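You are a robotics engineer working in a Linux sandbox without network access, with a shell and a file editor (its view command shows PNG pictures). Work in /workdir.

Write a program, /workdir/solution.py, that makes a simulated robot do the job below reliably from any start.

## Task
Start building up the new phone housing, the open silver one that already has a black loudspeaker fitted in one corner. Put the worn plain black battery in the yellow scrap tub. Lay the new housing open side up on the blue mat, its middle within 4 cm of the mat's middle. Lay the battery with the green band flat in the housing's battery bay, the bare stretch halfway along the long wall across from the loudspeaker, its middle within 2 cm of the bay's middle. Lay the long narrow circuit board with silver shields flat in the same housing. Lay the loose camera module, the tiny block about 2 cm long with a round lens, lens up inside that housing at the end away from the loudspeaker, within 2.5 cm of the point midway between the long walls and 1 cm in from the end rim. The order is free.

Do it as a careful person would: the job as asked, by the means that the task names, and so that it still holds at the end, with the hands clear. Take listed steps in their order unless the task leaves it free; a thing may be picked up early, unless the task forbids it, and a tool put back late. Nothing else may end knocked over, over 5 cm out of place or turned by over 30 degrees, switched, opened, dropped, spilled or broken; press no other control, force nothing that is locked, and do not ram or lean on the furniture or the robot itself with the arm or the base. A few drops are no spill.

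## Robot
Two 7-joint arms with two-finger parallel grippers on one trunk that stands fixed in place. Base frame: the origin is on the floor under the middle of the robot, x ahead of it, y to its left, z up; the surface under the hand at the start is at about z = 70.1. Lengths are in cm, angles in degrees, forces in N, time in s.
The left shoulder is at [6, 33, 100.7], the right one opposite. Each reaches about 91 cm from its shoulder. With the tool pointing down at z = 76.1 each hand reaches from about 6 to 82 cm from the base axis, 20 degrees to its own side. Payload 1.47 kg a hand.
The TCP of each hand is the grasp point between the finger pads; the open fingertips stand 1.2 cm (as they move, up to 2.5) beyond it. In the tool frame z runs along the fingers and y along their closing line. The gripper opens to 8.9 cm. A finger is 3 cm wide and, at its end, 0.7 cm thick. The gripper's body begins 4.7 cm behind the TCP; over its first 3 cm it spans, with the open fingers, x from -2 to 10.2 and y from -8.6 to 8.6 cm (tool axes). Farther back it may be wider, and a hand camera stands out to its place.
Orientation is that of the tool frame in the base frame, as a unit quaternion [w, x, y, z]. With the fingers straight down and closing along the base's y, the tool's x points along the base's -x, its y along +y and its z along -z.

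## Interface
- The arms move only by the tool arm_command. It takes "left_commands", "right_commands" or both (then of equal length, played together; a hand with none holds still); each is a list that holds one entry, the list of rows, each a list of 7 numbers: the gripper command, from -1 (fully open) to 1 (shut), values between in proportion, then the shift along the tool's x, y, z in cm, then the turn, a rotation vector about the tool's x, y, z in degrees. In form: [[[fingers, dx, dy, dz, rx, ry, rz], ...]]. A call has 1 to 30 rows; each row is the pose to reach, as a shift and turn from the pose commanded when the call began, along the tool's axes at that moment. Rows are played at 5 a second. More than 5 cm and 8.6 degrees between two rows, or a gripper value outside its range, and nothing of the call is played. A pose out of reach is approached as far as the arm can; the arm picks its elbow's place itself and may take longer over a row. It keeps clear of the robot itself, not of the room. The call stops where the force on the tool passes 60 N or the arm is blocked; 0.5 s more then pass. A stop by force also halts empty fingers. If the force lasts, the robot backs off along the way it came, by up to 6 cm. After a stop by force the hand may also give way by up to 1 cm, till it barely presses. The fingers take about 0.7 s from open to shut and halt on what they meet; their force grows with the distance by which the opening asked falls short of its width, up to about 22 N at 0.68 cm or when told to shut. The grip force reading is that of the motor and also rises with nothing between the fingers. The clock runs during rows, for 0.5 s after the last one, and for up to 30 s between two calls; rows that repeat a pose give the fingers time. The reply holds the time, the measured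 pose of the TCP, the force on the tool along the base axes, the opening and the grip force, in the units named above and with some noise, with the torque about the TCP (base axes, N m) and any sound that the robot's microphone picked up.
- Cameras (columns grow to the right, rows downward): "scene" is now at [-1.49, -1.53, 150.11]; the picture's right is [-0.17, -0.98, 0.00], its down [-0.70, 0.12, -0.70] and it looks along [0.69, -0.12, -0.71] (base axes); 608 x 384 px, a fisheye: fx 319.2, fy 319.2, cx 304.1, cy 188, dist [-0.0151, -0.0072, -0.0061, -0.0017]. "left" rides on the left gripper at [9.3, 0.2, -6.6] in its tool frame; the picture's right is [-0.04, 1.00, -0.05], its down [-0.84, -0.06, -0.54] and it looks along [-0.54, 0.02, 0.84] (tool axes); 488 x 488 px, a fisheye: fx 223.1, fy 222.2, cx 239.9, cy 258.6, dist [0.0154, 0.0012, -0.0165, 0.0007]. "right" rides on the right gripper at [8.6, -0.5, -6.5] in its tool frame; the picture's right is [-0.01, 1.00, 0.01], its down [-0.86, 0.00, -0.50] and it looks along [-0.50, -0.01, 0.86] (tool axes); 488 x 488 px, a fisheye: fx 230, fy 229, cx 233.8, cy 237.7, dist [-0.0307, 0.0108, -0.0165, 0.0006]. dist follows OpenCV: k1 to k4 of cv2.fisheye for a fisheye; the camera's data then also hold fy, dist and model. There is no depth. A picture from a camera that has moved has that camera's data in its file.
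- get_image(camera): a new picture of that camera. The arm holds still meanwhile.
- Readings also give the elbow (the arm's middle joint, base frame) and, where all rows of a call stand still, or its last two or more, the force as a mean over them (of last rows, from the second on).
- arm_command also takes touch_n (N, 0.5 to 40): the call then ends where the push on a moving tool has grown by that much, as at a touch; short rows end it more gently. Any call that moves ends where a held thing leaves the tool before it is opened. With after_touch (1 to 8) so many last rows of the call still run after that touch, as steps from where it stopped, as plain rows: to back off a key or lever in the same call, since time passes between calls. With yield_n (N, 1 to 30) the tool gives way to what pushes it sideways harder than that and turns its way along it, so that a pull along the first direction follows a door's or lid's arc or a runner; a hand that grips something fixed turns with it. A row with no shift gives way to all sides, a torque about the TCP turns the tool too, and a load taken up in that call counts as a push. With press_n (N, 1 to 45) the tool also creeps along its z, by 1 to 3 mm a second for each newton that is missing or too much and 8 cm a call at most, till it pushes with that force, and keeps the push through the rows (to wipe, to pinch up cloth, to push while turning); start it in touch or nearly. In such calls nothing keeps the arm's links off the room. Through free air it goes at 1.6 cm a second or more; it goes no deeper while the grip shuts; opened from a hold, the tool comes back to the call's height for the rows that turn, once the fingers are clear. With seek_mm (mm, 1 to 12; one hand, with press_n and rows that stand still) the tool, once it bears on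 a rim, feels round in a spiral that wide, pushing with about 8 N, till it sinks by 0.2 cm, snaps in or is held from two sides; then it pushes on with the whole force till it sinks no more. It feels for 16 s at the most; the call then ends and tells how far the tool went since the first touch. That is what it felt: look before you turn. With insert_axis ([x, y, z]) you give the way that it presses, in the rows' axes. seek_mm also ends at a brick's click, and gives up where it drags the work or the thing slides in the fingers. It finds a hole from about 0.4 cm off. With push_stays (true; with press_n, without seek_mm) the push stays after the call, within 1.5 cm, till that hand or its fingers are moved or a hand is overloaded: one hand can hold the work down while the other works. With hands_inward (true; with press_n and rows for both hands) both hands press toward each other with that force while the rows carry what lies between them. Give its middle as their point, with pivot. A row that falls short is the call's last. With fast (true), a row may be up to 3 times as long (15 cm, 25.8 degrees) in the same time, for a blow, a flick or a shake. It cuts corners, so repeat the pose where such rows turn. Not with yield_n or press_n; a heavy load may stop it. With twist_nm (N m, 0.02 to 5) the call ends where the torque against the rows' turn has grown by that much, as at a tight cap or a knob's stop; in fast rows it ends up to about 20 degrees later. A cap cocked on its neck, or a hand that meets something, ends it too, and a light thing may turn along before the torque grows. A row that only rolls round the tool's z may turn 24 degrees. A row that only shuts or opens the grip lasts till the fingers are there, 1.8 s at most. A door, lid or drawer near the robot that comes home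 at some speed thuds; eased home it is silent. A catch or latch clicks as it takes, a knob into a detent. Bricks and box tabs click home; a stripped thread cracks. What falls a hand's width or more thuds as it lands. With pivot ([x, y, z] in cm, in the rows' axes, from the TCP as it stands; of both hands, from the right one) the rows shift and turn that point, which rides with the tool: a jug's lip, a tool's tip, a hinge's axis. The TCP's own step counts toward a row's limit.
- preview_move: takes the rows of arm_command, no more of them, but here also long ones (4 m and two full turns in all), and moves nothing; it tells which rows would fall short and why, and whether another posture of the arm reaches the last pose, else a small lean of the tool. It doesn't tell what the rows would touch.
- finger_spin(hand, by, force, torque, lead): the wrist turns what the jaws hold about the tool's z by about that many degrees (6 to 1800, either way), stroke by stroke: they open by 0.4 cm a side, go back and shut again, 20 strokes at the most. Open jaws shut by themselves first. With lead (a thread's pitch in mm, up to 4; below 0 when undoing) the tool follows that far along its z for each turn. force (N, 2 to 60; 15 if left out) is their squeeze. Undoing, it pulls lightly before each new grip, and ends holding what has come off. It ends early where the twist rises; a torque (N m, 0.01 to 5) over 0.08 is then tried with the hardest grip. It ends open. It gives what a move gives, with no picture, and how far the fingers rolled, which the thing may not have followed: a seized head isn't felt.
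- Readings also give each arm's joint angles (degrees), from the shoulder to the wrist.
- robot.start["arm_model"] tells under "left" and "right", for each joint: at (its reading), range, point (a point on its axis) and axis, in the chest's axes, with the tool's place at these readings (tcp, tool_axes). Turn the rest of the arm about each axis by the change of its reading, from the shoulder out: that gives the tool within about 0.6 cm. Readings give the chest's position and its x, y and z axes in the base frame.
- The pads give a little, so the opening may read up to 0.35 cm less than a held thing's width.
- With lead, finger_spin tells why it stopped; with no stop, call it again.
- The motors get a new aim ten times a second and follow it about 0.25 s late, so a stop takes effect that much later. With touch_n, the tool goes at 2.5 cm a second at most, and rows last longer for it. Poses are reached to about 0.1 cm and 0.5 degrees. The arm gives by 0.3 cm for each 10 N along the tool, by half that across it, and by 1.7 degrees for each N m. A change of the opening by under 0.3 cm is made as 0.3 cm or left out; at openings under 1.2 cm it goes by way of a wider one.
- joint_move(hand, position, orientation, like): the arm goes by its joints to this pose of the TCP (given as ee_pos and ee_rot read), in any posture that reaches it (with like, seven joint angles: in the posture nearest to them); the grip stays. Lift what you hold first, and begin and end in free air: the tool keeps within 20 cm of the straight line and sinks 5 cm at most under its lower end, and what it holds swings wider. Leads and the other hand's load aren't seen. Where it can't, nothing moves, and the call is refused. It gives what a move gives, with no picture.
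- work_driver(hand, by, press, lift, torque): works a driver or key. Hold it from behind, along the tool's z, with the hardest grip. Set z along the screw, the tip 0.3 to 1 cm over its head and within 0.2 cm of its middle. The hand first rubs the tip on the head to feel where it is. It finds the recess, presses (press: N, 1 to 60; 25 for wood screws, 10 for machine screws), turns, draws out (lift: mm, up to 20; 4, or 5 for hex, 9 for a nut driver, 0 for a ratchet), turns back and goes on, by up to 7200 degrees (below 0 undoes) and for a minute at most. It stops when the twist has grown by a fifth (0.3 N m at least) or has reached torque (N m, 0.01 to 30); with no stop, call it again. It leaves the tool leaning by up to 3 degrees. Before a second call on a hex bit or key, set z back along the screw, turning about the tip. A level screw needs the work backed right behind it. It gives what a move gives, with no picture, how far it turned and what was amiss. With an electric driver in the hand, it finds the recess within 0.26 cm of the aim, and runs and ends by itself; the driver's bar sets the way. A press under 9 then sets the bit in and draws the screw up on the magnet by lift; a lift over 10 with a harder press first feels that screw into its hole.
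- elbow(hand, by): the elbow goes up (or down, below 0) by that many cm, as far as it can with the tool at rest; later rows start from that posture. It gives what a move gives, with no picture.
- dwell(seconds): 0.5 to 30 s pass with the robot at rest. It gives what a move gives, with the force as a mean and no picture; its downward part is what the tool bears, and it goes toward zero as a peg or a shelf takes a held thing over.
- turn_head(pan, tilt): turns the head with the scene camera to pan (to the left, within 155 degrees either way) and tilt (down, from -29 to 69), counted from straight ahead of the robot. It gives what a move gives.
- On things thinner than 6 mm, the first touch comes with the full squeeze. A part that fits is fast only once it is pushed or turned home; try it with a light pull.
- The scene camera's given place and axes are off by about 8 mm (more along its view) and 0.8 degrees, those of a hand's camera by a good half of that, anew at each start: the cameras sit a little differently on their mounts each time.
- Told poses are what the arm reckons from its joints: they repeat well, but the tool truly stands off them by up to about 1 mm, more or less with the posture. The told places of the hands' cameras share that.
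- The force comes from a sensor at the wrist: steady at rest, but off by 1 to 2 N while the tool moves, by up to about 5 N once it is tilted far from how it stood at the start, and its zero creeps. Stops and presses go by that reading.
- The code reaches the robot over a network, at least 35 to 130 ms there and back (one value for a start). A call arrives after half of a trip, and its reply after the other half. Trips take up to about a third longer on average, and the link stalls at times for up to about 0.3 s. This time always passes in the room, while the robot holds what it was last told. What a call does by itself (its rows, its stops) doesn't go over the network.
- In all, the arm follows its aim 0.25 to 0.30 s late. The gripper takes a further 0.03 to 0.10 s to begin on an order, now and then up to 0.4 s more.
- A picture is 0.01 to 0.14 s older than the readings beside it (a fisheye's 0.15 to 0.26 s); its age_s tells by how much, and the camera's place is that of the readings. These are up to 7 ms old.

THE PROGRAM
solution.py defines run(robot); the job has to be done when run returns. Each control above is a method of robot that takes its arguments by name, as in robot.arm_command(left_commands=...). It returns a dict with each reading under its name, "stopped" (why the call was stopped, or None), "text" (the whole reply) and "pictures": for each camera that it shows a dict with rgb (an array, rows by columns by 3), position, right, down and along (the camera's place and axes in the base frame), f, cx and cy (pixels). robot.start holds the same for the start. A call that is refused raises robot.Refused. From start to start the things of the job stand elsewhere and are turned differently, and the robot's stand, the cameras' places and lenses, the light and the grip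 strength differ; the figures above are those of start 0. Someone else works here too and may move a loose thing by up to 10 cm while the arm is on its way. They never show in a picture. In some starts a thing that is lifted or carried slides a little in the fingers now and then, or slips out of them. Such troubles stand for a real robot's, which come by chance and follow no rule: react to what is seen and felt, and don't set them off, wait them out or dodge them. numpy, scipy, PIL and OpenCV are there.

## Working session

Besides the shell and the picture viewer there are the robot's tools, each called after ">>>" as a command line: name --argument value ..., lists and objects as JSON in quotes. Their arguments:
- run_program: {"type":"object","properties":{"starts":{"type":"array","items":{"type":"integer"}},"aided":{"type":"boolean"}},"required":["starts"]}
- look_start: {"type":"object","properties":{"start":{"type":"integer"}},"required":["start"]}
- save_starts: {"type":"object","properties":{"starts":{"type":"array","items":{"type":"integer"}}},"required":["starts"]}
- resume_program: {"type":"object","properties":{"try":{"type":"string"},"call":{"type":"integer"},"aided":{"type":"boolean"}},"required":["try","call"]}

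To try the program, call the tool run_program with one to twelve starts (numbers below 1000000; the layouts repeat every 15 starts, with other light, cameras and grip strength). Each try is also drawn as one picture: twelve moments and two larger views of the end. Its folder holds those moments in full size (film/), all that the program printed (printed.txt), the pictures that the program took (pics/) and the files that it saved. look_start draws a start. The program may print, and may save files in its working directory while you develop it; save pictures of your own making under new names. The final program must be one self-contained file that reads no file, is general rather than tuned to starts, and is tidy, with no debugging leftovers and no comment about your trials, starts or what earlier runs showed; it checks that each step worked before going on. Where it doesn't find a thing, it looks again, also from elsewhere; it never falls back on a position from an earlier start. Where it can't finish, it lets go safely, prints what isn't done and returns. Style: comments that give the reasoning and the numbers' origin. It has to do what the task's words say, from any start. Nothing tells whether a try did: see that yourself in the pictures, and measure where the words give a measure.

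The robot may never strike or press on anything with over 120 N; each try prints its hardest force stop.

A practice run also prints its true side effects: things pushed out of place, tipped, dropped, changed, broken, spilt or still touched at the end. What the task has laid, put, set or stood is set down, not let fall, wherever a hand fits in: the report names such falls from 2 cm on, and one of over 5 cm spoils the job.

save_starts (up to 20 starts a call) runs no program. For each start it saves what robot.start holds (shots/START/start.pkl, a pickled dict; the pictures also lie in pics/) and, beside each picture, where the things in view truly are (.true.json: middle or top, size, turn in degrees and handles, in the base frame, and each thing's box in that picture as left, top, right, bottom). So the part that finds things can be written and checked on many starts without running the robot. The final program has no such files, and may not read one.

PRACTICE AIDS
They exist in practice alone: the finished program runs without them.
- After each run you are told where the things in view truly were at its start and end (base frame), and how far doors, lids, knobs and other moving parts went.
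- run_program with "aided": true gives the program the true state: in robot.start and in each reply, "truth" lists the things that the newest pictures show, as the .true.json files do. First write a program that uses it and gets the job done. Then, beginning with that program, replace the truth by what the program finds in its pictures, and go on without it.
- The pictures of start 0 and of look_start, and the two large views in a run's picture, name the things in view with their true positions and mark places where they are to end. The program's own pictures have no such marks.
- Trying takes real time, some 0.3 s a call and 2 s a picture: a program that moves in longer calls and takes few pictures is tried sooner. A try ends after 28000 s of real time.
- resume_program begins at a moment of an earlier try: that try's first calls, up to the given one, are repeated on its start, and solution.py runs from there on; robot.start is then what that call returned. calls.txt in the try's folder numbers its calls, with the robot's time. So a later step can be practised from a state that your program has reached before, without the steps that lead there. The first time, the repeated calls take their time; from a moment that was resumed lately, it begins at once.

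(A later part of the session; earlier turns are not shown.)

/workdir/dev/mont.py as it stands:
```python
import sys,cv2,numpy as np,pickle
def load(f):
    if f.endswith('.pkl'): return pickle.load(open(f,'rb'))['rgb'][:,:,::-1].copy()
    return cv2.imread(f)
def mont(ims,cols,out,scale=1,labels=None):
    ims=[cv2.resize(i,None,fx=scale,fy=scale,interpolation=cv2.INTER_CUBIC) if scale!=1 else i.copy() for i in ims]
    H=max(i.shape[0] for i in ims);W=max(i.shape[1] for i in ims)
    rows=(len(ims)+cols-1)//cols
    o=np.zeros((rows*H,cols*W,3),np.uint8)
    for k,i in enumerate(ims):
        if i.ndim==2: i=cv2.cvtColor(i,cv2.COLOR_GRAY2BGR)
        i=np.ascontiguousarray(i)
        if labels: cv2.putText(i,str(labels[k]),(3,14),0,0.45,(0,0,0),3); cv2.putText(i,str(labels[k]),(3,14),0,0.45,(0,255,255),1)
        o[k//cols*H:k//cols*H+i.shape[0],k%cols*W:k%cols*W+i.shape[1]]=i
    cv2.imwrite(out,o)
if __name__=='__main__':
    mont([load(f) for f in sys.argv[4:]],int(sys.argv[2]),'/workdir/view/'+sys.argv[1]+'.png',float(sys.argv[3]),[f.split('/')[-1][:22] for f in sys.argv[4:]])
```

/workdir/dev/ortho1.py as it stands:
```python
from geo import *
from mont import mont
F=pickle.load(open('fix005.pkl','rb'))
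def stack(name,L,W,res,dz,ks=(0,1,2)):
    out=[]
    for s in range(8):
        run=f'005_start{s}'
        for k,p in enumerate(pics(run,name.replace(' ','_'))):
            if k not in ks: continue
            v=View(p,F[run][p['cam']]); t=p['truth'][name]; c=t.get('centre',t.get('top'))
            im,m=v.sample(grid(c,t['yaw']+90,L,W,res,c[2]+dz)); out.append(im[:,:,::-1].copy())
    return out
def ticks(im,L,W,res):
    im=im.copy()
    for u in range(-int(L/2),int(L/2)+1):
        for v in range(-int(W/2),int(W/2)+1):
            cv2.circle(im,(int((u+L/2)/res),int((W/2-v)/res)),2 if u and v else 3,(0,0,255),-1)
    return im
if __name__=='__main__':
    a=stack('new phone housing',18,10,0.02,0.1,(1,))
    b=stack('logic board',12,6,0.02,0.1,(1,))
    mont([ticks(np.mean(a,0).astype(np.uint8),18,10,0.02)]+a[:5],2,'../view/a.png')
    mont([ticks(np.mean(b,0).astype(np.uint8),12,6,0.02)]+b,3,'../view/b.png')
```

View /workdir/view/a.png

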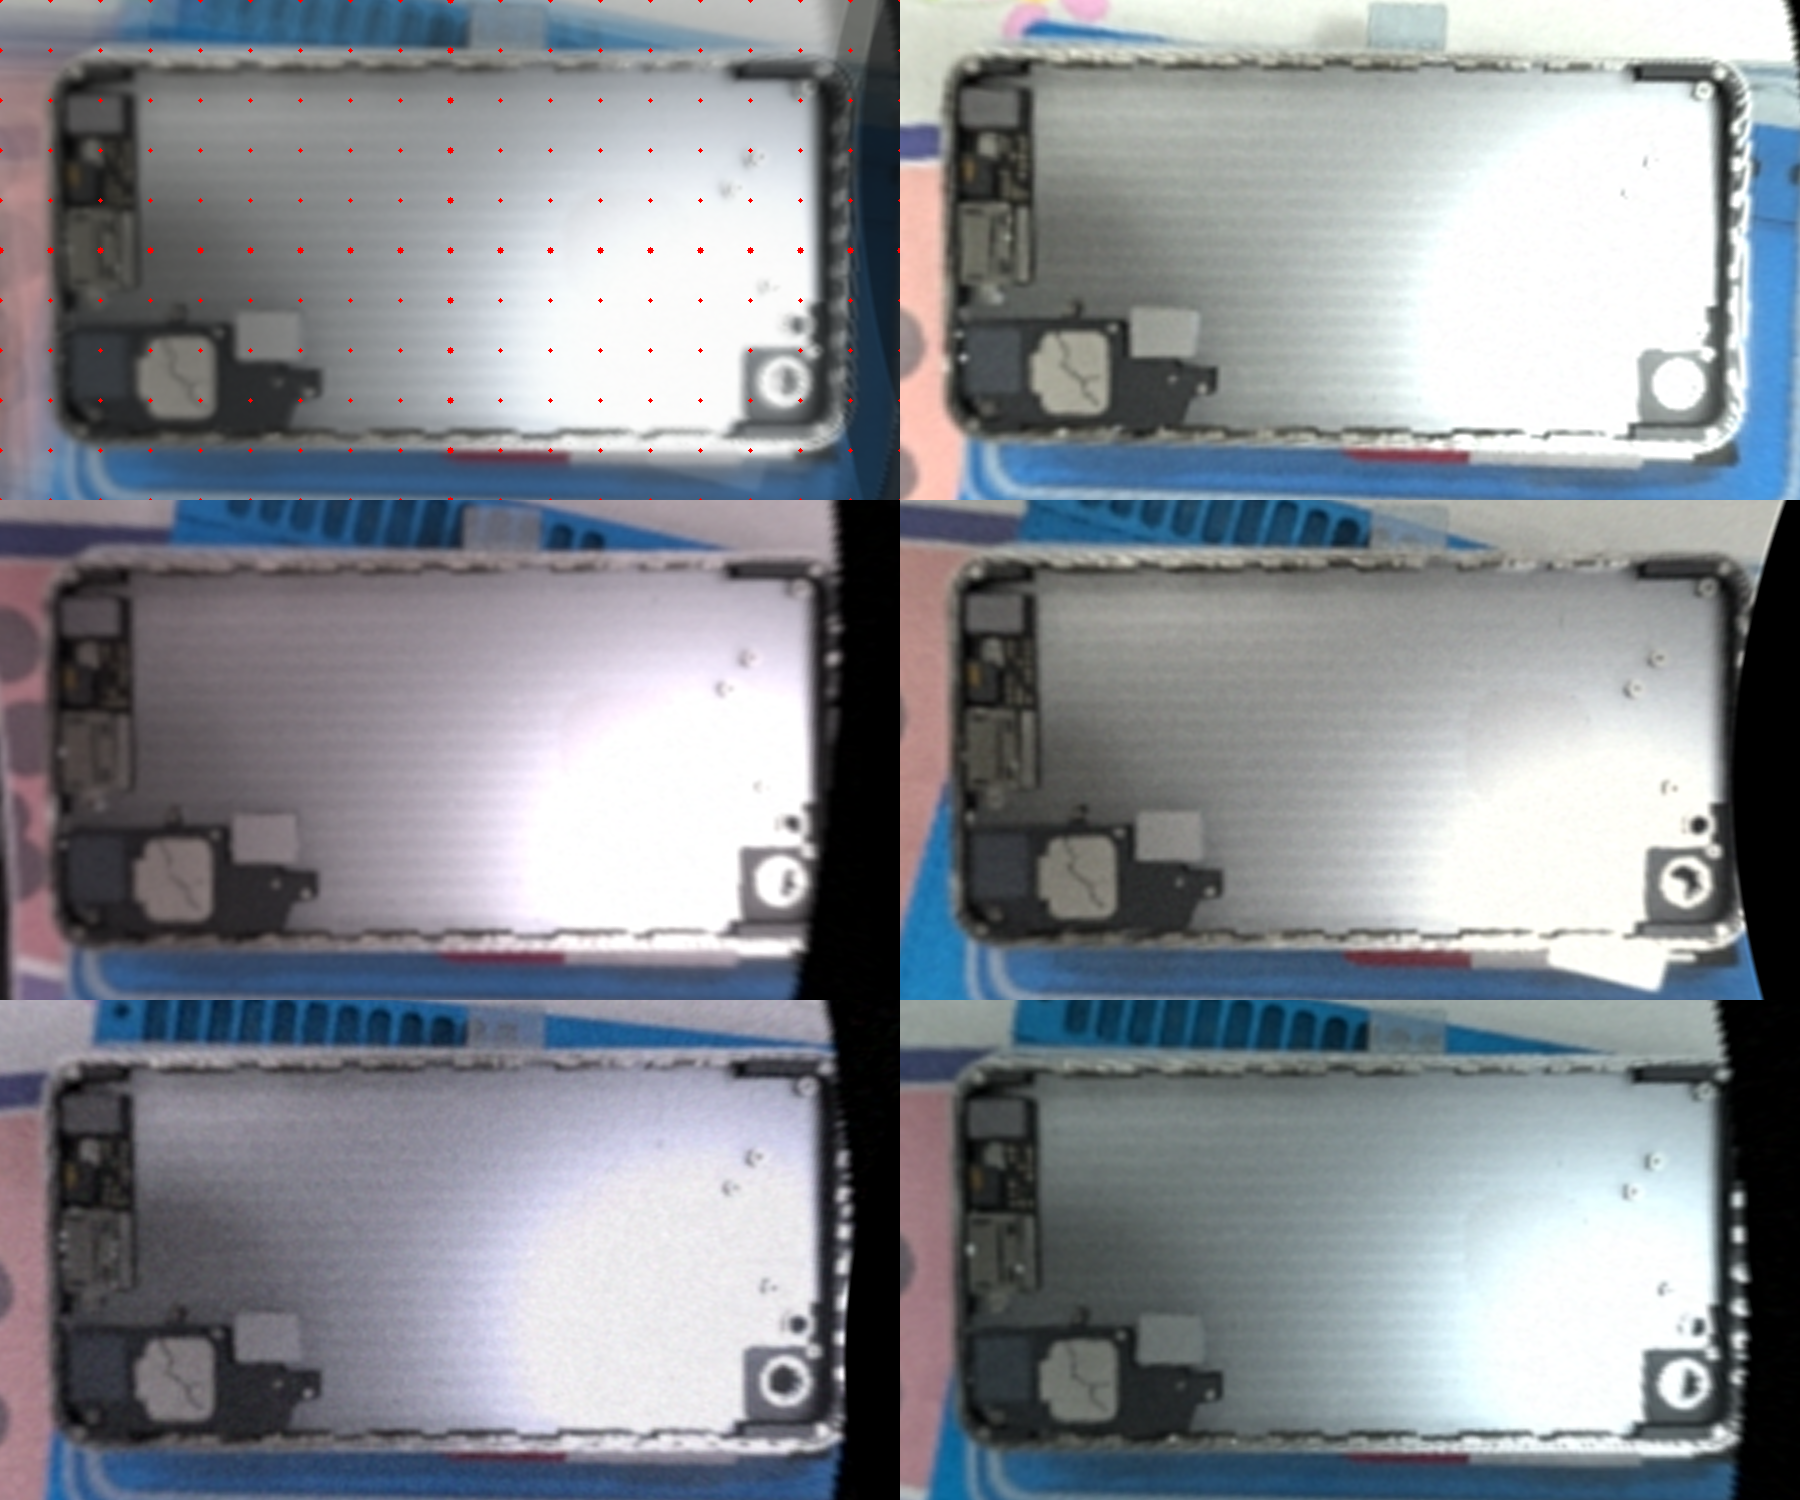

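View /workdir/view/b.png

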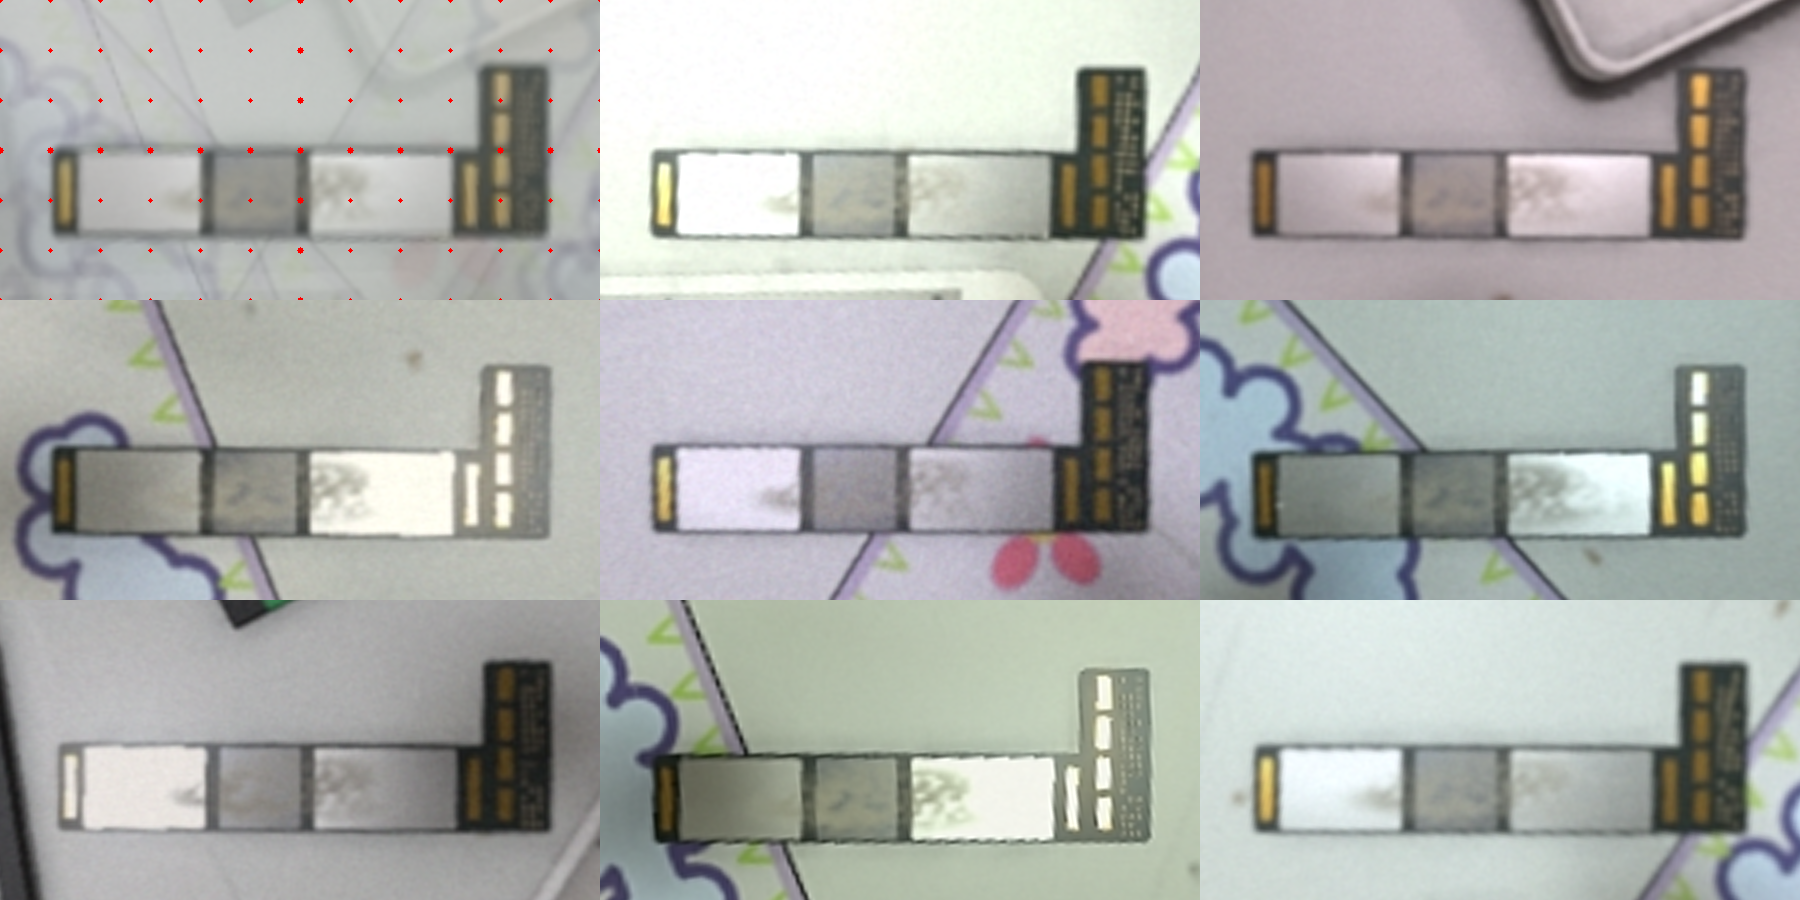

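```bash
cd /workdir/dev
python3 -c "
from ortho1 import *
a=stack('camera module',3.6,2.4,0.012,0.2,(1,))
a2=stack('camera module',3.6,2.4,0.012,0.2,(0,))
mont([ticks(np.mean(a,0).astype(np.uint8),3.6,2.4,0.012)]+a+a2[:3],6,'../view/a.png')
b=stack('worn phone battery',12,6,0.02,0.15,(1,));c=stack('new phone battery',12,6,0.02,0.15,(1,))
mont([ticks(np.mean(b,0).astype(np.uint8),12,6,0.02)]+b[1:3]+[ticks(np.mean(c,0).astype(np.uint8),12,6,0.02)]+c[1:3],3,'../view/b.png')
d=stack('scrap tub',27,20,0.06,4.1,(0,))
mont(d,4,'../view/c.png')
cv2.imwrite('../view/a.png',np.vstack([cv2.imread(f'../view/{x}.png') for x in 'abc']))
"
```

```text
(no output)
```

View /workdir/view/a.png

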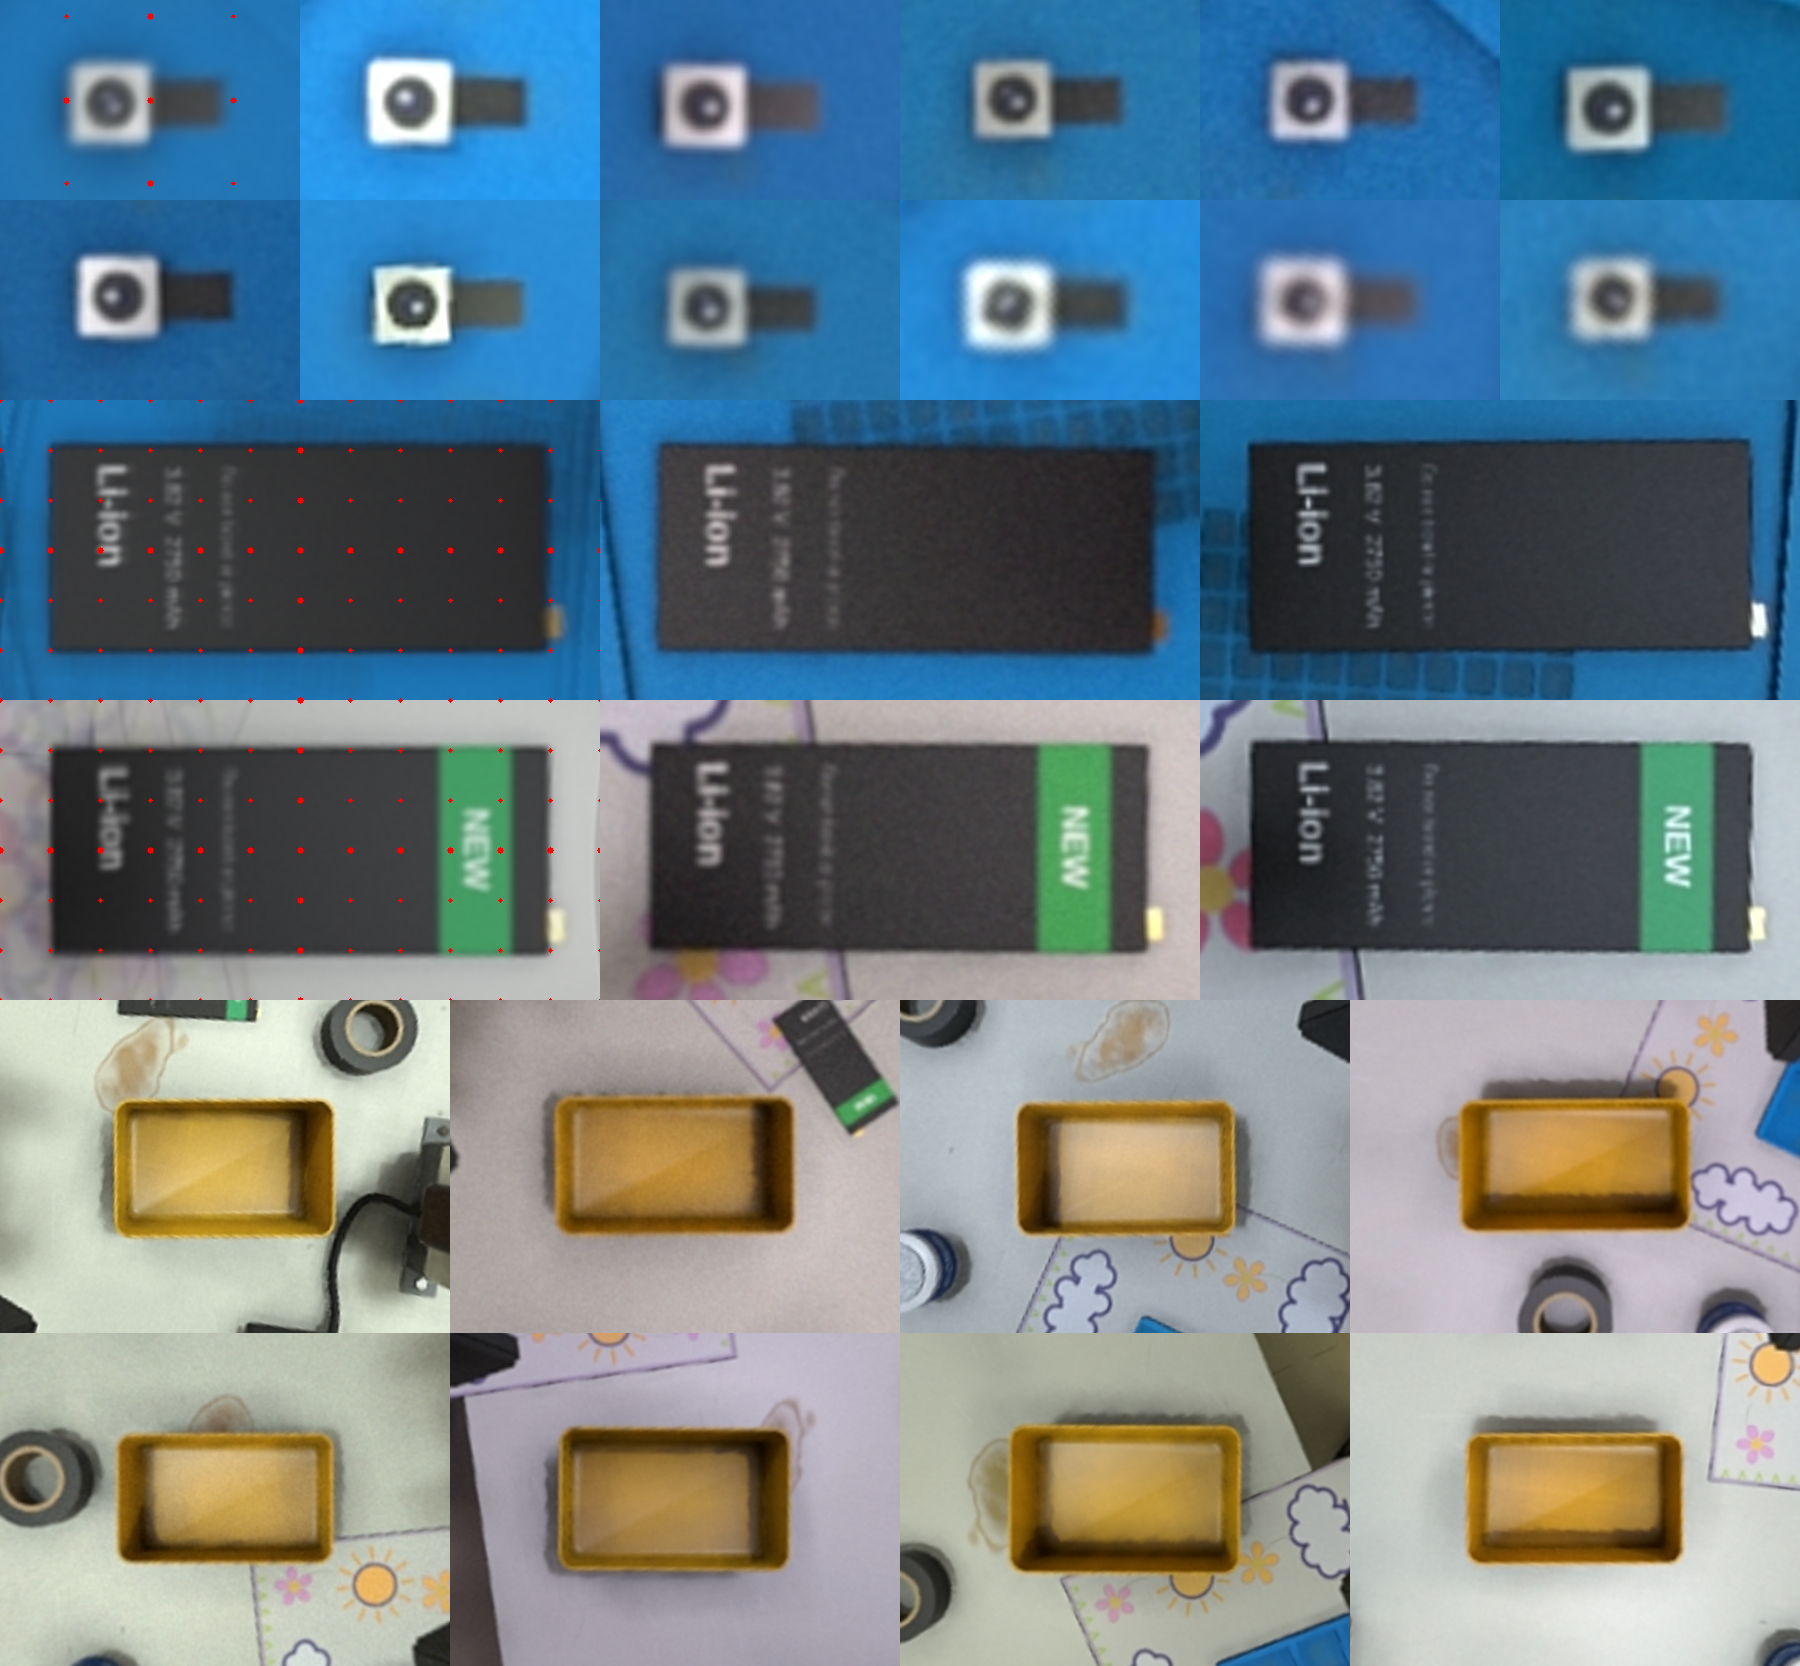

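```bash
cd /workdir; cat > dev/mech.py <<'E'
import numpy as np, cv2, pickle, time
from scipy.spatial.transform import Rotation as Rot
LOG=open('log.txt','w')
def log(*a): print(*[np.round(x,2) if isinstance(x,(np.ndarray,float)) else x for x in a],file=LOG,flush=True)
def quatR(q): return Rot.from_quat([q[1],q[2],q[3],q[0]]).as_matrix()
def Rquat(R):
    q=Rot.from_matrix(R).as_quat(); return [float(q[3]),float(q[0]),float(q[1]),float(q[2])]
def aim(hd,lean=0.): return Rot.from_euler('z',hd,degrees=True).as_matrix()@np.diag([1.,-1,-1])@Rot.from_euler('y',lean,degrees=True).as_matrix()
SH={'left':np.array([6,33,100.7]),'right':np.array([6,-33,100.7])}
def stretch(h,p,R):
    d=p-24.7*R[:,2]-SH[h]; a=d@R[:,2]; return np.hypot(a,np.linalg.norm(d-a*R[:,2])-7.6)
def wrap(a): return (a+180)%360-180
def rot(a): return Rot.from_euler('z',a,degrees=True).as_matrix()
def tip(w): return 2.52-5.47+np.sqrt(5.47**2-((w-1.75)/2)**2)
def tcp_for(G,hd,lean,w):
    d=np.interp(lean,[0,10,30],[1.5,.6,.15])
    return G-rot(hd)@[d,0,0]-aim(hd,lean)@[-1.5,0,tip(w)]
Z=np.array([0,0,1.])
class Bot:
    def __init__(s,robot):
        s.r=robot; s.last=robot.start; s.grip={'left':-1.0,'right':-1.0}; s.n=0; s.T={}; s.ang={}
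        s.note(robot.start)
    def note(s,r):
        if 'left_ee_pos' in r: s.last=r
        for t in r.get('truth') or []: s.T[t['name']]=t
        ex=[l for l in r['text'].split('\n') if not l.startswith(('left_','right_','chest','head','t:')) and 'allow' not in l and 'as much as was asked' not in l]
        if ex: log('   !',ex)
        return r
    def pose(s,h): return np.array(s.last[h+'_ee_pos'],float),quatR(s.last[h+'_ee_rot'])
    def play(s,h,poses,**kw):
        for i in range(0,len(poses),20):
            p0,R0=s.pose(h)
            rows=[[float(x) for x in (s.grip[h],*(R0.T@(p-p0)),*Rot.from_matrix(R0.T@R).as_rotvec(degrees=True))] for p,R in poses[i:i+20]]
            r=s.note(s.r.arm_command(**{h+'_commands':[rows]},**kw))
            if r['stopped']: break
        return r
    def move(s,h,p,hd=None,lean=None,step=3.0,**kw):
        p=np.array(p,float); p0,_=s.pose(h); a0=s.ang[h]
        if hd is None: a=a0
        else:
            rad=np.degrees(np.arctan2(*(p-SH[h])[[1,0]])); a=np.array([rad+wrap(hd-rad),lean])
        n=max(1,int(np.ceil(max(np.linalg.norm(p-p0)/step,np.linalg.norm(a-a0)/7))))
        s.ang[h]=a
        return s.play(h,[(p0+(p-p0)*k/n,aim(*(a0+(a-a0)*k/n))) for k in range(1,n+1)],**kw)
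    def fine(s,h,p):
        es=[]
        for k in range(3):
            q,R=s.pose(h); es.append((q-p).round(2).tolist()+[round(np.degrees(Rot.from_matrix(R.T@aim(*s.ang[h])).magnitude()),2).item()])
            if k<2: s.move(h,p)
        log('   fine',es)
    def open(s,h,w,n=2):
        s.grip[h]=float(np.clip(1-2*w/8.9,-1,1))
        return s.note(s.r.arm_command(**{h+'_commands':[[[s.grip[h],0,0,0,0,0,0]]*n]}))
    def pic(s,c,tag=''):
        s.note(s.r.dwell(seconds=0.5))
        r=s.note(s.r.get_image(camera=c)); p=dict(r['pictures'][c])
        if c!='scene': p['tool']=s.pose(c); p['opening']=r[c+'_opening']
        p['cam']=c;p['truth']=dict(s.T)
        pickle.dump(p,open(f'p{s.n:03d}_{c}_{tag}.pkl','wb')); s.n+=1
    def tp(s,name):
        t=s.T[name]; c=np.array(t.get('centre',t.get('top')),float)
        if 'centre' in t: c[2]-=t['size'][2]/2
        return c,t['yaw']+90
    def show(s,name):
        t=s.T[name]; H,a=s.tp('new phone housing')
        log('   truth',t['centre'],t['yaw'],'tilt',t['tilt'],t['foot_top_z'],'in housing',rot(-a)@(np.array(t['centre'])-H),wrap(t['yaw']+90-a))
def transfer(b,name,g,w,margin,goal,gyaw,sym,carry,minlean=0):
    c,yaw=b.tp(name); best=None
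    for h in SH:
        for flip in (0,180):
            for f2 in ((0,180) if sym else (0,)):
                for lean in (0,10,15,20,25,30,35,40):
                  for du in ((0,-1,1,-2,2) if 1<w<5 else (0,)):
                    gg=np.array([g[0]+du,g[1],0])
                    ok=lean>=minlean;cost=lean+4*abs(du)
                    for P,a,hd in ((c,yaw,yaw+flip),(goal,gyaw+f2,gyaw+f2+flip)):
                        p=tcp_for(P+rot(a)@gg,hd,lean,w); rad=np.degrees(np.arctan2(*(p-SH[h])[[1,0]]))
                        st=stretch(h,p,aim(hd,lean)); ok&=st<64.2 and abs(wrap(hd-rad))<155; cost+=abs(wrap(hd-rad))/30+st/20
                    if ok and (best is None or cost<best[0]): best=(cost,h,flip,f2,lean,gg)
    log(name,best)
    if best is None: return
    _,h,flip,f2,lean,gg=best; w0=min(8.87,w+2*margin)
    hd=yaw+flip; p=tcp_for(c+rot(yaw)@gg,hd,lean,w0)
    b.move(h,p+10*Z,hd,lean); b.open(h,w0); b.move(h,p+2*Z); b.fine(h,p+2*Z); b.pic(h,'hover')
    r=b.move(h,p-0.5*Z,step=0.15,touch_n=3); q=b.pose(h)[0]
    log('   touch',q-p,r[h+'_ft_force'],r[h+'_moment'],r[h+'_opening'])
    r=b.move(h,q-aim(hd,lean)[:,2]*(tip(w)-tip(w0))+0.02*Z); log('   raised',b.pose(h)[0]-q,r[h+'_ft_force'])
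    r=b.open(h,max(0,w-0.8),3); log('   shut',r[h+'_opening'],r[h+'_grip_force'],r[h+'_ft_force'],b.pose(h)[0]-q)
    r=b.move(h,p+carry*Z,step=1); b.pic(h,'held'); log('   lifted',r[h+'_opening'],r[h+'_ft_force']); b.show(name)
    hd=gyaw+f2+flip; p=tcp_for(goal+rot(gyaw+f2)@gg,hd,lean,w)
    up=p.copy(); up[2]=b.pose(h)[0][2]
    b.move(h,up,hd,lean,step=2); 
    if carry<6: up=p+1.3*Z; b.move(h,up)
    b.fine(h,up); b.pic(h,'over'); b.show(name)
    r=b.move(h,p-0.5*Z,step=0.15,touch_n=3); q=b.pose(h)[0]
    log('   set',q-p,r[h+'_ft_force'],r[h+'_moment'],r[h+'_opening']); b.pic(h,'set'); b.show(name)
    r=b.open(h,w+0.5,3); log('   opened',r[h+'_opening'],r[h+'_ft_force'])
    b.move(h,b.pose(h)[0]+(carry+2)*Z,step=1); b.pic(h,'after'); b.show(name)
    b.move(h,b.pose(h)[0]+8*Z)
    b.move(h,[42,33 if h=='left' else -33,103],0,0)
def run(robot):
    b=Bot(robot)
    for h,sg in (('left',1),('right',-1)):
        p,R=b.pose(h); b.play(h,[(p+(np.array([45,sg*25,103])-p)*k/10,R) for k in range(1,11)])
    for h,sg in (('left',1),('right',-1)):
        b.note(b.r.joint_move(hand=h,position=[42,sg*33,103],orientation=Rquat(aim(0)),like=[0,-20,0,125,0,75,0])); b.ang[h]=np.zeros(2)
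    b.note(robot.turn_head(pan=0,tilt=52)); b.pic('scene')
    M,a=b.tp('blue silicone mat'); M[2]+=0.25; a=wrap(a)
    T,ty=b.tp('scrap tub'); T[2]-=0.15
    transfer(b,'worn phone battery',(0,0),4.2,0.5,T,ty,True,6.5,minlean=10)
    transfer(b,'new phone housing',(-0.5,0),7.8,0.6,M,a-90,False,1.5)
    H,a=b.tp('new phone housing')
    transfer(b,'camera module',(-0.45,0),0.9,0.5,H+rot(a)@[6.2,1.5,0.1],a,True,1.5)
    H,a=b.tp('new phone housing')
    transfer(b,'logic board',(0.3,-0.875),1.75,0.4,H+rot(a)@[2.25,-1.5,0.1],a,False,4)
    H,a=b.tp('new phone housing')
    transfer(b,'new phone battery',(0,0),4.2,0.5,H+rot(a)@[-0.7,1.25,0.1],a,True,4)
    b.move('left',H+[-5,5,12],-30,15); b.pic('left','end')
    for n in ('new phone housing','camera module','logic board','new phone battery'): b.show(n)
E
cp dev/mech.py solution.py
```

```text
(no output)
```

>>> run_program --starts '[0,2,8,12]' --aided true

```text
start 0: the program crashed; ended at 24 s after 14 calls; force stops 0; side effects: none; picture: runs/006_start0/film.png
truly, at the start (base frame, cm): worn phone battery middle [57.0, 2.7, 70.5], turned 107.0 degrees; scrap tub top [87.9, -29.2, 70.5], turned -76.0 degrees; new phone housing middle [46.5, 32.6, 73.5], turned -79.0 degrees; blue silicone mat middle [53.7, 14.6, 70.3], turned -87.0 degrees; new phone battery middle [83.0, -17.5, 70.2], turned -79.0 degrees; new housing battery bay top [45.6, 33.7, 73.3], turned -79.0 degrees; logic board middle [79.4, 20.0, 70.2], turned 125.0 degrees; camera module middle [65.5, 23.1, 70.6], turned 130.0 degrees; new housing bracket seat top [53.1, 34.2, 73.3], turned -79.0 degrees; tool case lid middle [47.7, 32.0, 73.0], turned to -0.0 degrees (shut 0.0, open 178.0); bamboo probe stick middle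 [51.5, 29.6, 70.8], turned 101.0 degrees; small red and white brush middle [51.7, 28.9, 70.9], turned 99.0 degrees; faceted silver screwdriver middle [48.6, 31.0, 71.1], turned -75.0 degrees; clear tool case middle [47.7, 32.1, 71.4], turned -81.0 degrees; cracked loudspeaker middle [41.7, 29.3, 73.4], turned -79.0 degrees; new loudspeaker middle [64.7, 30.4, 70.5], turned 3.0 degrees
truly, at the end (base frame, cm): worn phone battery middle [57.0, 2.7, 70.5], turned 107.0 degrees; scrap tub top [87.9, -29.2, 70.5], turned -76.0 degrees; new phone housing middle [46.5, 32.6, 73.5], turned -79.0 degrees; blue silicone mat middle [53.7, 14.6, 70.3], turned -87.0 degrees; new phone battery middle [83.0, -17.5, 70.2], turned -79.0 degrees; new housing battery bay top [45.6, 33.7, 73.3], turned -79.0 degrees; logic board middle [79.4, 20.0, 70.2], turned 125.0 degrees; camera module middle [65.5, 23.1, 70.6], turned 130.0 degrees; new housing bracket seat top [53.1, 34.2, 73.3], turned -79.0 degrees; brass screwdriver with a blue ring middle [52.7, -3.8, 71.0], turned -73.0 degrees; cable bracket middle [66.0, 2.4, 70.4], turned -75.0 degrees; vibration motor middle [66.0, 11.5, 70.5], turned -77.0 degrees; blue ringed driver swivel cap middle [46.8, -5.6, 71.0], turned to 0.0 degrees (shut 0.0, open 360.0); tweezer leg middle [45.1, -7.3, 70.9], turned to -0.0 degrees (shut 0.0, open 3.0); curved tweezers middle [46.0, -7.3, 70.6], turned -20.0 degrees; black ringed driver swivel cap middle [40.7, 11.7, 71.0], turned to -0.0 degrees (shut 0.0, open 360.0)
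truly, parts that move: tool case lid turns from 0 (shut) to 178 (open) degrees: -0 at the start, -0 to -0 on the way, -0 at the end; blue ringed driver swivel cap turns from 0 (shut) to 360 (open) degrees: 0 at the start, 0 to 0 on the way, 0 at the end; tweezer leg turns from 0 (shut) to 3 (open) degrees: -0 at the start, -0 to -0 on the way, -0 at the end; faceted driver swivel cap turns from 0 (shut) to 360 (open) degrees: 0 at the start, 0 to 0 on the way, 0 at the end; black ringed driver swivel cap turns from 0 (shut) to 360 (open) degrees: -0 at the start, -0 to -0 on the way, -0 at the end
Traceback (most recent call last):
  File "solution.py", line 110, in run
    transfer(b,'worn phone battery',(0,0),4.2,0.5,T,ty,True,6.5,minlean=10)
    ~~~~~~~~^^^^^^^^^^^^^^^^^^^^^^^^^^^^^^^^^^^^^^^^^^^^^^^^^^^^^^^^^^^^^^^
  File "solution.py", line 84, in transfer
    b.move(h,p+10*Z,hd,lean); b.open(h,w0); b.move(h,p+2*Z); b.fine(h,p+2*Z); b.pic(h,'hover')
                                                                              ~~~~~^^^^^^^^^^^
  File "solution.py", line 57, in pic
    if c!='scene': p['tool']=s.pose(c); p['opening']=r[c+'_opening']
                                                     ~^^^^^^^^^^^^^^
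KeyError: 'right_opening'

start 2: the program crashed; ended at 25 s after 14 calls; force stops 0; side effects: none; picture: runs/006_start2/film.png
truly, at the start (base frame, cm): worn phone battery middle [50.1, -0.8, 71.0], turned -90.0 degrees; scrap tub top [65.7, -21.5, 71.0], turned 113.0 degrees; new phone housing middle [43.1, 28.5, 74.1], turned -77.0 degrees; blue silicone mat middle [47.6, 11.3, 70.9], turned -94.0 degrees; new phone battery middle [72.3, 5.2, 70.8], turned -99.0 degrees; new housing battery bay top [42.2, 29.6, 73.8], turned -77.0 degrees; logic board middle [70.8, 13.0, 70.7], turned -113.0 degrees; camera module middle [60.1, 18.9, 71.1], turned -75.0 degrees; new housing bracket seat top [49.6, 30.4, 73.9], turned -77.0 degrees; yellow scrap tub middle [65.7, -21.5, 72.7], turned 113.0 degrees; cable bracket middle [58.5, -2.3, 71.0], turned -81.0 degrees; alcohol damper pot middle [77.0, -9.4, 72.1], turned -51.0 degrees; tool case lid middle [44.4, 28.0, 73.5], turned to -0.0 degrees (shut 0.0, open 178.0); cracked loudspeaker middle [38.5, 25.0, 73.9], turned -77.0 degrees; new charging board middle [36.1, 27.9, 74.0], turned -77.0 degrees; teal screwdriver middle [46.2, 29.0, 71.7], turned -68.0 degrees
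truly, at the end (base frame, cm): worn phone battery middle [50.1, -0.8, 71.0], turned -90.0 degrees; scrap tub top [65.7, -21.5, 71.0], turned 113.0 degrees; new phone housing middle [43.1, 28.5, 74.1], turned -77.0 degrees; blue silicone mat middle [47.6, 11.3, 70.9], turned -94.0 degrees; new phone battery middle [72.3, 5.2, 70.8], turned -99.0 degrees; new housing battery bay top [42.2, 29.6, 73.8], turned -77.0 degrees; logic board middle [70.8, 13.0, 70.7], turned -113.0 degrees; camera module middle [60.1, 18.9, 71.1], turned -75.0 degrees; new housing bracket seat top [49.6, 30.4, 73.9], turned -77.0 degrees; cable bracket middle [58.5, -2.3, 71.0], turned -81.0 degrees; brass screwdriver with a blue ring middle [44.5, -6.9, 71.6], turned -80.0 degrees; vibration motor middle [59.5, 6.8, 71.0], turned -83.0 degrees; blue ringed driver swivel cap middle [38.4, -8.0, 71.6], turned to 0.0 degrees (shut 0.0, open 360.0); tweezer leg middle [36.6, -9.4, 71.4], turned to -0.0 degrees (shut 0.0, open 3.0); curved tweezers middle [37.5, -9.5, 71.1], turned -27.0 degrees; black ringed driver swivel cap middle [34.4, 9.9, 71.6], turned to -0.0 degrees (shut 0.0, open 360.0)
truly, parts that move: tool case lid turns from 0 (shut) to 178 (open) degrees: -0 at the start, -0 to -0 on the way, -0 at the end; teal driver swivel cap turns from 0 (shut) to 360 (open) degrees: -0 at the start, -0 to -0 on the way, -0 at the end; blue ringed driver swivel cap turns from 0 (shut) to 360 (open) degrees: 0 at the start, 0 to 0 on the way, 0 at the end; tweezer leg turns from 0 (shut) to 3 (open) degrees: -0 at the start, -0 to -0 on the way, -0 at the end; black ringed driver swivel cap turns from 0 (shut) to 360 (open) degrees: -0 at the start, -0 to -0 on the way, -0 at the end
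Traceback (most recent call last):
  File "solution.py", line 110, in run
    transfer(b,'worn phone battery',(0,0),4.2,0.5,T,ty,True,6.5,minlean=10)
    ~~~~~~~~^^^^^^^^^^^^^^^^^^^^^^^^^^^^^^^^^^^^^^^^^^^^^^^^^^^^^^^^^^^^^^^
  File "solution.py", line 84, in transfer
    b.move(h,p+10*Z,hd,lean); b.open(h,w0); b.move(h,p+2*Z); b.fine(h,p+2*Z); b.pic(h,'hover')
                                                                              ~~~~~^^^^^^^^^^^
  File "solution.py", line 57, in pic
    if c!='scene': p['tool']=s.pose(c); p['opening']=r[c+'_opening']
                                                     ~^^^^^^^^^^^^^^
KeyError: 'right_opening'

start 8: the program crashed; ended at 25 s after 14 calls; force stops 0; side effects: none; picture: runs/006_start8/film.png
truly, at the start (base frame, cm): worn phone battery middle [44.2, 1.9, 71.4], turned 91.0 degrees; scrap tub top [63.8, -28.8, 71.4], turned -44.0 degrees; new phone housing middle [36.8, 30.1, 74.3], turned -84.0 degrees; blue silicone mat middle [41.4, 14.4, 71.2], turned -90.0 degrees; new phone battery middle [85.7, -7.3, 71.1], turned -63.0 degrees; new housing battery bay top [36.1, 31.3, 74.0], turned -84.0 degrees; logic board middle [64.1, -1.9, 71.1], turned 54.0 degrees; camera module middle [53.4, 22.7, 71.5], turned 114.0 degrees; new housing bracket seat top [43.5, 31.2, 74.0], turned -84.0 degrees; brass screwdriver with a blue ring middle [39.7, -4.0, 71.9], turned -76.0 degrees; tool case lid middle [38.0, 29.5, 73.8], turned to -0.0 degrees (shut 0.0, open 178.0); cable bracket middle [53.3, 1.6, 71.3], turned -77.0 degrees; blue ringed driver swivel cap middle [33.7, -5.5, 71.9], turned to 0.0 degrees (shut 0.0, open 360.0); tweezer leg middle [31.9, -7.1, 71.8], turned to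 -0.0 degrees (shut 0.0, open 3.0); bamboo probe stick middle [41.5, 26.6, 71.6], turned 96.0 degrees; small red and white brush middle [41.7, 25.9, 71.8], turned 95.0 degrees
truly, at the end (base frame, cm): worn phone battery middle [44.2, 1.9, 71.4], turned 91.0 degrees; scrap tub top [63.8, -28.8, 71.4], turned -44.0 degrees; new phone housing middle [36.8, 30.1, 74.3], turned -84.0 degrees; blue silicone mat middle [41.4, 14.4, 71.2], turned -90.0 degrees; new phone battery middle [85.7, -7.3, 71.1], turned -63.0 degrees; new housing battery bay top [36.1, 31.3, 74.0], turned -84.0 degrees; logic board middle [64.1, -1.9, 71.1], turned 54.0 degrees; camera module middle [53.4, 22.7, 71.5], turned 114.0 degrees; new housing bracket seat top [43.5, 31.2, 74.0], turned -84.0 degrees; brass screwdriver with a blue ring middle [39.7, -4.0, 71.9], turned -76.0 degrees; cable bracket middle [53.3, 1.6, 71.3], turned -77.0 degrees; vibration motor middle [53.6, 10.8, 71.4], turned -79.0 degrees; blue ringed driver swivel cap middle [33.7, -5.5, 71.9], turned to 0.0 degrees (shut 0.0, open 360.0); tweezer leg middle [31.9, -7.1, 71.8], turned to -0.0 degrees (shut 0.0, open 3.0); curved tweezers middle [32.8, -7.1, 71.5], turned -23.0 degrees; black ringed driver swivel cap middle [28.3, 12.0, 71.9], turned to -0.0 degrees (shut 0.0, open 360.0)
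truly, parts that move: tool case lid turns from 0 (shut) to 178 (open) degrees: -0 at the start, -0 to -0 on the way, -0 at the end; blue ringed driver swivel cap turns from 0 (shut) to 360 (open) degrees: 0 at the start, 0 to 0 on the way, 0 at the end; tweezer leg turns from 0 (shut) to 3 (open) degrees: -0 at the start, -0 to -0 on the way, -0 at the end; black ringed driver swivel cap turns from 0 (shut) to 360 (open) degrees: -0 at the start, -0 to -0 on the way, -0 at the end
Traceback (most recent call last):
  File "solution.py", line 110, in run
    transfer(b,'worn phone battery',(0,0),4.2,0.5,T,ty,True,6.5,minlean=10)
    ~~~~~~~~^^^^^^^^^^^^^^^^^^^^^^^^^^^^^^^^^^^^^^^^^^^^^^^^^^^^^^^^^^^^^^^
  File "solution.py", line 84, in transfer
    b.move(h,p+10*Z,hd,lean); b.open(h,w0); b.move(h,p+2*Z); b.fine(h,p+2*Z); b.pic(h,'hover')
                                                                              ~~~~~^^^^^^^^^^^
  File "solution.py", line 57, in pic
    if c!='scene': p['tool']=s.pose(c); p['opening']=r[c+'_opening']
                                                     ~^^^^^^^^^^^^^^
KeyError: 'right_opening'

start 12: the program crashed; ended at 24 s after 14 calls; force stops 0; side effects: none; picture: runs/006_start12/film.png
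truly, at the start (base frame, cm): worn phone battery middle [54.1, -9.3, 71.6], turned 104.0 degrees; scrap tub top [58.8, -33.9, 71.6], turned 80.0 degrees; new phone housing middle [48.1, 19.6, 74.6], turned -88.0 degrees; blue silicone mat middle [52.3, 3.2, 71.5], turned -97.0 degrees; new phone battery middle [66.0, -26.4, 71.4], turned -94.0 degrees; new housing battery bay top [47.5, 20.9, 74.4], turned -88.0 degrees; logic board middle [82.3, 2.5, 71.3], turned 97.0 degrees; camera module middle [65.6, 9.4, 71.8], turned 88.0 degrees; new housing bracket seat top [54.9, 20.3, 74.4], turned -88.0 degrees; yellow scrap tub middle [58.8, -33.9, 73.6], turned 80.0 degrees; brass screwdriver with a blue ring middle [48.2, -14.8, 72.2], turned -83.0 degrees; blue ringed driver swivel cap middle [42.0, -15.5, 72.2], turned to 0.0 degrees (shut 0.0, open 360.0); tweezer leg middle [40.1, -16.9, 72.0], turned to -0.0 degrees (shut 0.0, open 3.0); curved tweezers middle [41.0, -17.0, 71.7], turned -31.0 degrees; cable bracket middle [62.4, -11.1, 71.6], turned -85.0 degrees; cracked loudspeaker middle [42.9, 17.1, 74.5], turned -88.0 degrees
truly, at the end (base frame, cm): worn phone battery middle [48.9, -1.4, 71.6], turned 108.0 degrees; scrap tub top [58.8, -33.9, 71.6], turned 80.0 degrees; new phone housing middle [48.1, 19.6, 74.6], turned -88.0 degrees; blue silicone mat middle [52.3, 3.2, 71.5], turned -97.0 degrees; new phone battery middle [66.0, -26.4, 71.4], turned -94.0 degrees; new housing battery bay top [47.5, 20.9, 74.4], turned -88.0 degrees; logic board middle [82.3, 2.5, 71.3], turned 97.0 degrees; camera module middle [65.6, 9.4, 71.8], turned 88.0 degrees; new housing bracket seat top [54.9, 20.3, 74.4], turned -88.0 degrees; cable bracket middle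 [62.4, -11.1, 71.6], turned -85.0 degrees; brass screwdriver with a blue ring middle [48.2, -14.8, 72.2], turned -83.0 degrees; vibration motor middle [64.0, -2.1, 71.6], turned -87.0 degrees; blue ringed driver swivel cap middle [42.0, -15.5, 72.2], turned to 0.0 degrees (shut 0.0, open 360.0); tweezer leg middle [40.1, -16.9, 72.0], turned to -0.0 degrees (shut 0.0, open 3.0); curved tweezers middle [41.0, -17.0, 71.7], turned -31.0 degrees; brass screwdriver with a black ring middle [41.8, 8.1, 72.0], turned -27.0 degrees
truly, parts that move: blue ringed driver swivel cap turns from 0 (shut) to 360 (open) degrees: 0 at the start, 0 to 0 on the way, 0 at the end; tweezer leg turns from 0 (shut) to 3 (open) degrees: -0 at the start, -0 to -0 on the way, -0 at the end; tool case lid turns from 0 (shut) to 178 (open) degrees: -0 at the start, -0 to -0 on the way, -0 at the end; faceted driver swivel cap turns from 0 (shut) to 360 (open) degrees: 0 at the start, 0 to 0 on the way, 0 at the end; black ringed driver swivel cap turns from 0 (shut) to 360 (open) degrees: -0 at the start, -0 to -0 on the way, -0 at the end
Traceback (most recent call last):
  File "solution.py", line 110, in run
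    transfer(b,'worn phone battery',(0,0),4.2,0.5,T,ty,True,6.5,minlean=10)
    ~~~~~~~~^^^^^^^^^^^^^^^^^^^^^^^^^^^^^^^^^^^^^^^^^^^^^^^^^^^^^^^^^^^^^^^
  File "solution.py", line 84, in transfer
    b.move(h,p+10*Z,hd,lean); b.open(h,w0); b.move(h,p+2*Z); b.fine(h,p+2*Z); b.pic(h,'hover')
                                                                              ~~~~~^^^^^^^^^^^
  File "solution.py", line 57, in pic
    if c!='scene': p['tool']=s.pose(c); p['opening']=r[c+'_opening']
                                                     ~^^^^^^^^^^^^^^
KeyError: 'right_opening'
```

```bash
cd /workdir; cut -c1-200 runs/006_start0/log.txt; for s in 2 8 12; do echo == $s; grep -v -e fine -e raised -e lifted -e opened runs/006_start$s/log.txt | cut -c1-200; done
```

```text
   ! ['taken']
worn phone battery (np.float64(36.423949682973365), 'right', 180, 180, 30, array([0, 0, 0]))
   fine [[0.04, -0.07, 0.13, 0.21], [-0.01, 0.01, -0.03, 0.29], [-0.04, 0.03, -0.04, 0.35]]
   ! ['taken']
== 2
   ! ['taken']
worn phone battery (np.float64(16.29327311414405), 'right', 0, 180, 10, array([0, 0, 0]))
   ! ['taken']
== 8
   ! ['taken']
worn phone battery (np.float64(17.218268854155134), 'right', 180, 180, 10, array([0, 0, 0]))
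   ! ['taken']
== 12
   ! ['taken']
worn phone battery (np.float64(14.915143774175496), 'right', 180, 0, 10, array([0, 0, 0]))
   ! ['taken']
```

```bash
cd /workdir; sed -i "s/p\['opening'\]=r\[c+'_opening'\]/p['opening']=s.last[c+'_opening']/; s/'chest','head','t:'/'chest','head','t:','taken'/" dev/mech.py
python3 - <<'E'
s=open('/workdir/dev/mech.py').read()
s=s.replace("b.pic(h,'hover')\n","b.pic(h,'hover')\n    if np.linalg.norm(b.tp(name)[0]-c)>0.3:\n        log('   moved'); b.move(h,p+10*Z); b.move(h,[42,33 if h=='left' else -33,103],0,0); return transfer(b,name,g,w,margin,goal,gyaw,sym,carry,minlean)\n")
open('/workdir/dev/mech.py','w').write(s)
E
cp dev/mech.py solution.py
```

```text
(no output)
```

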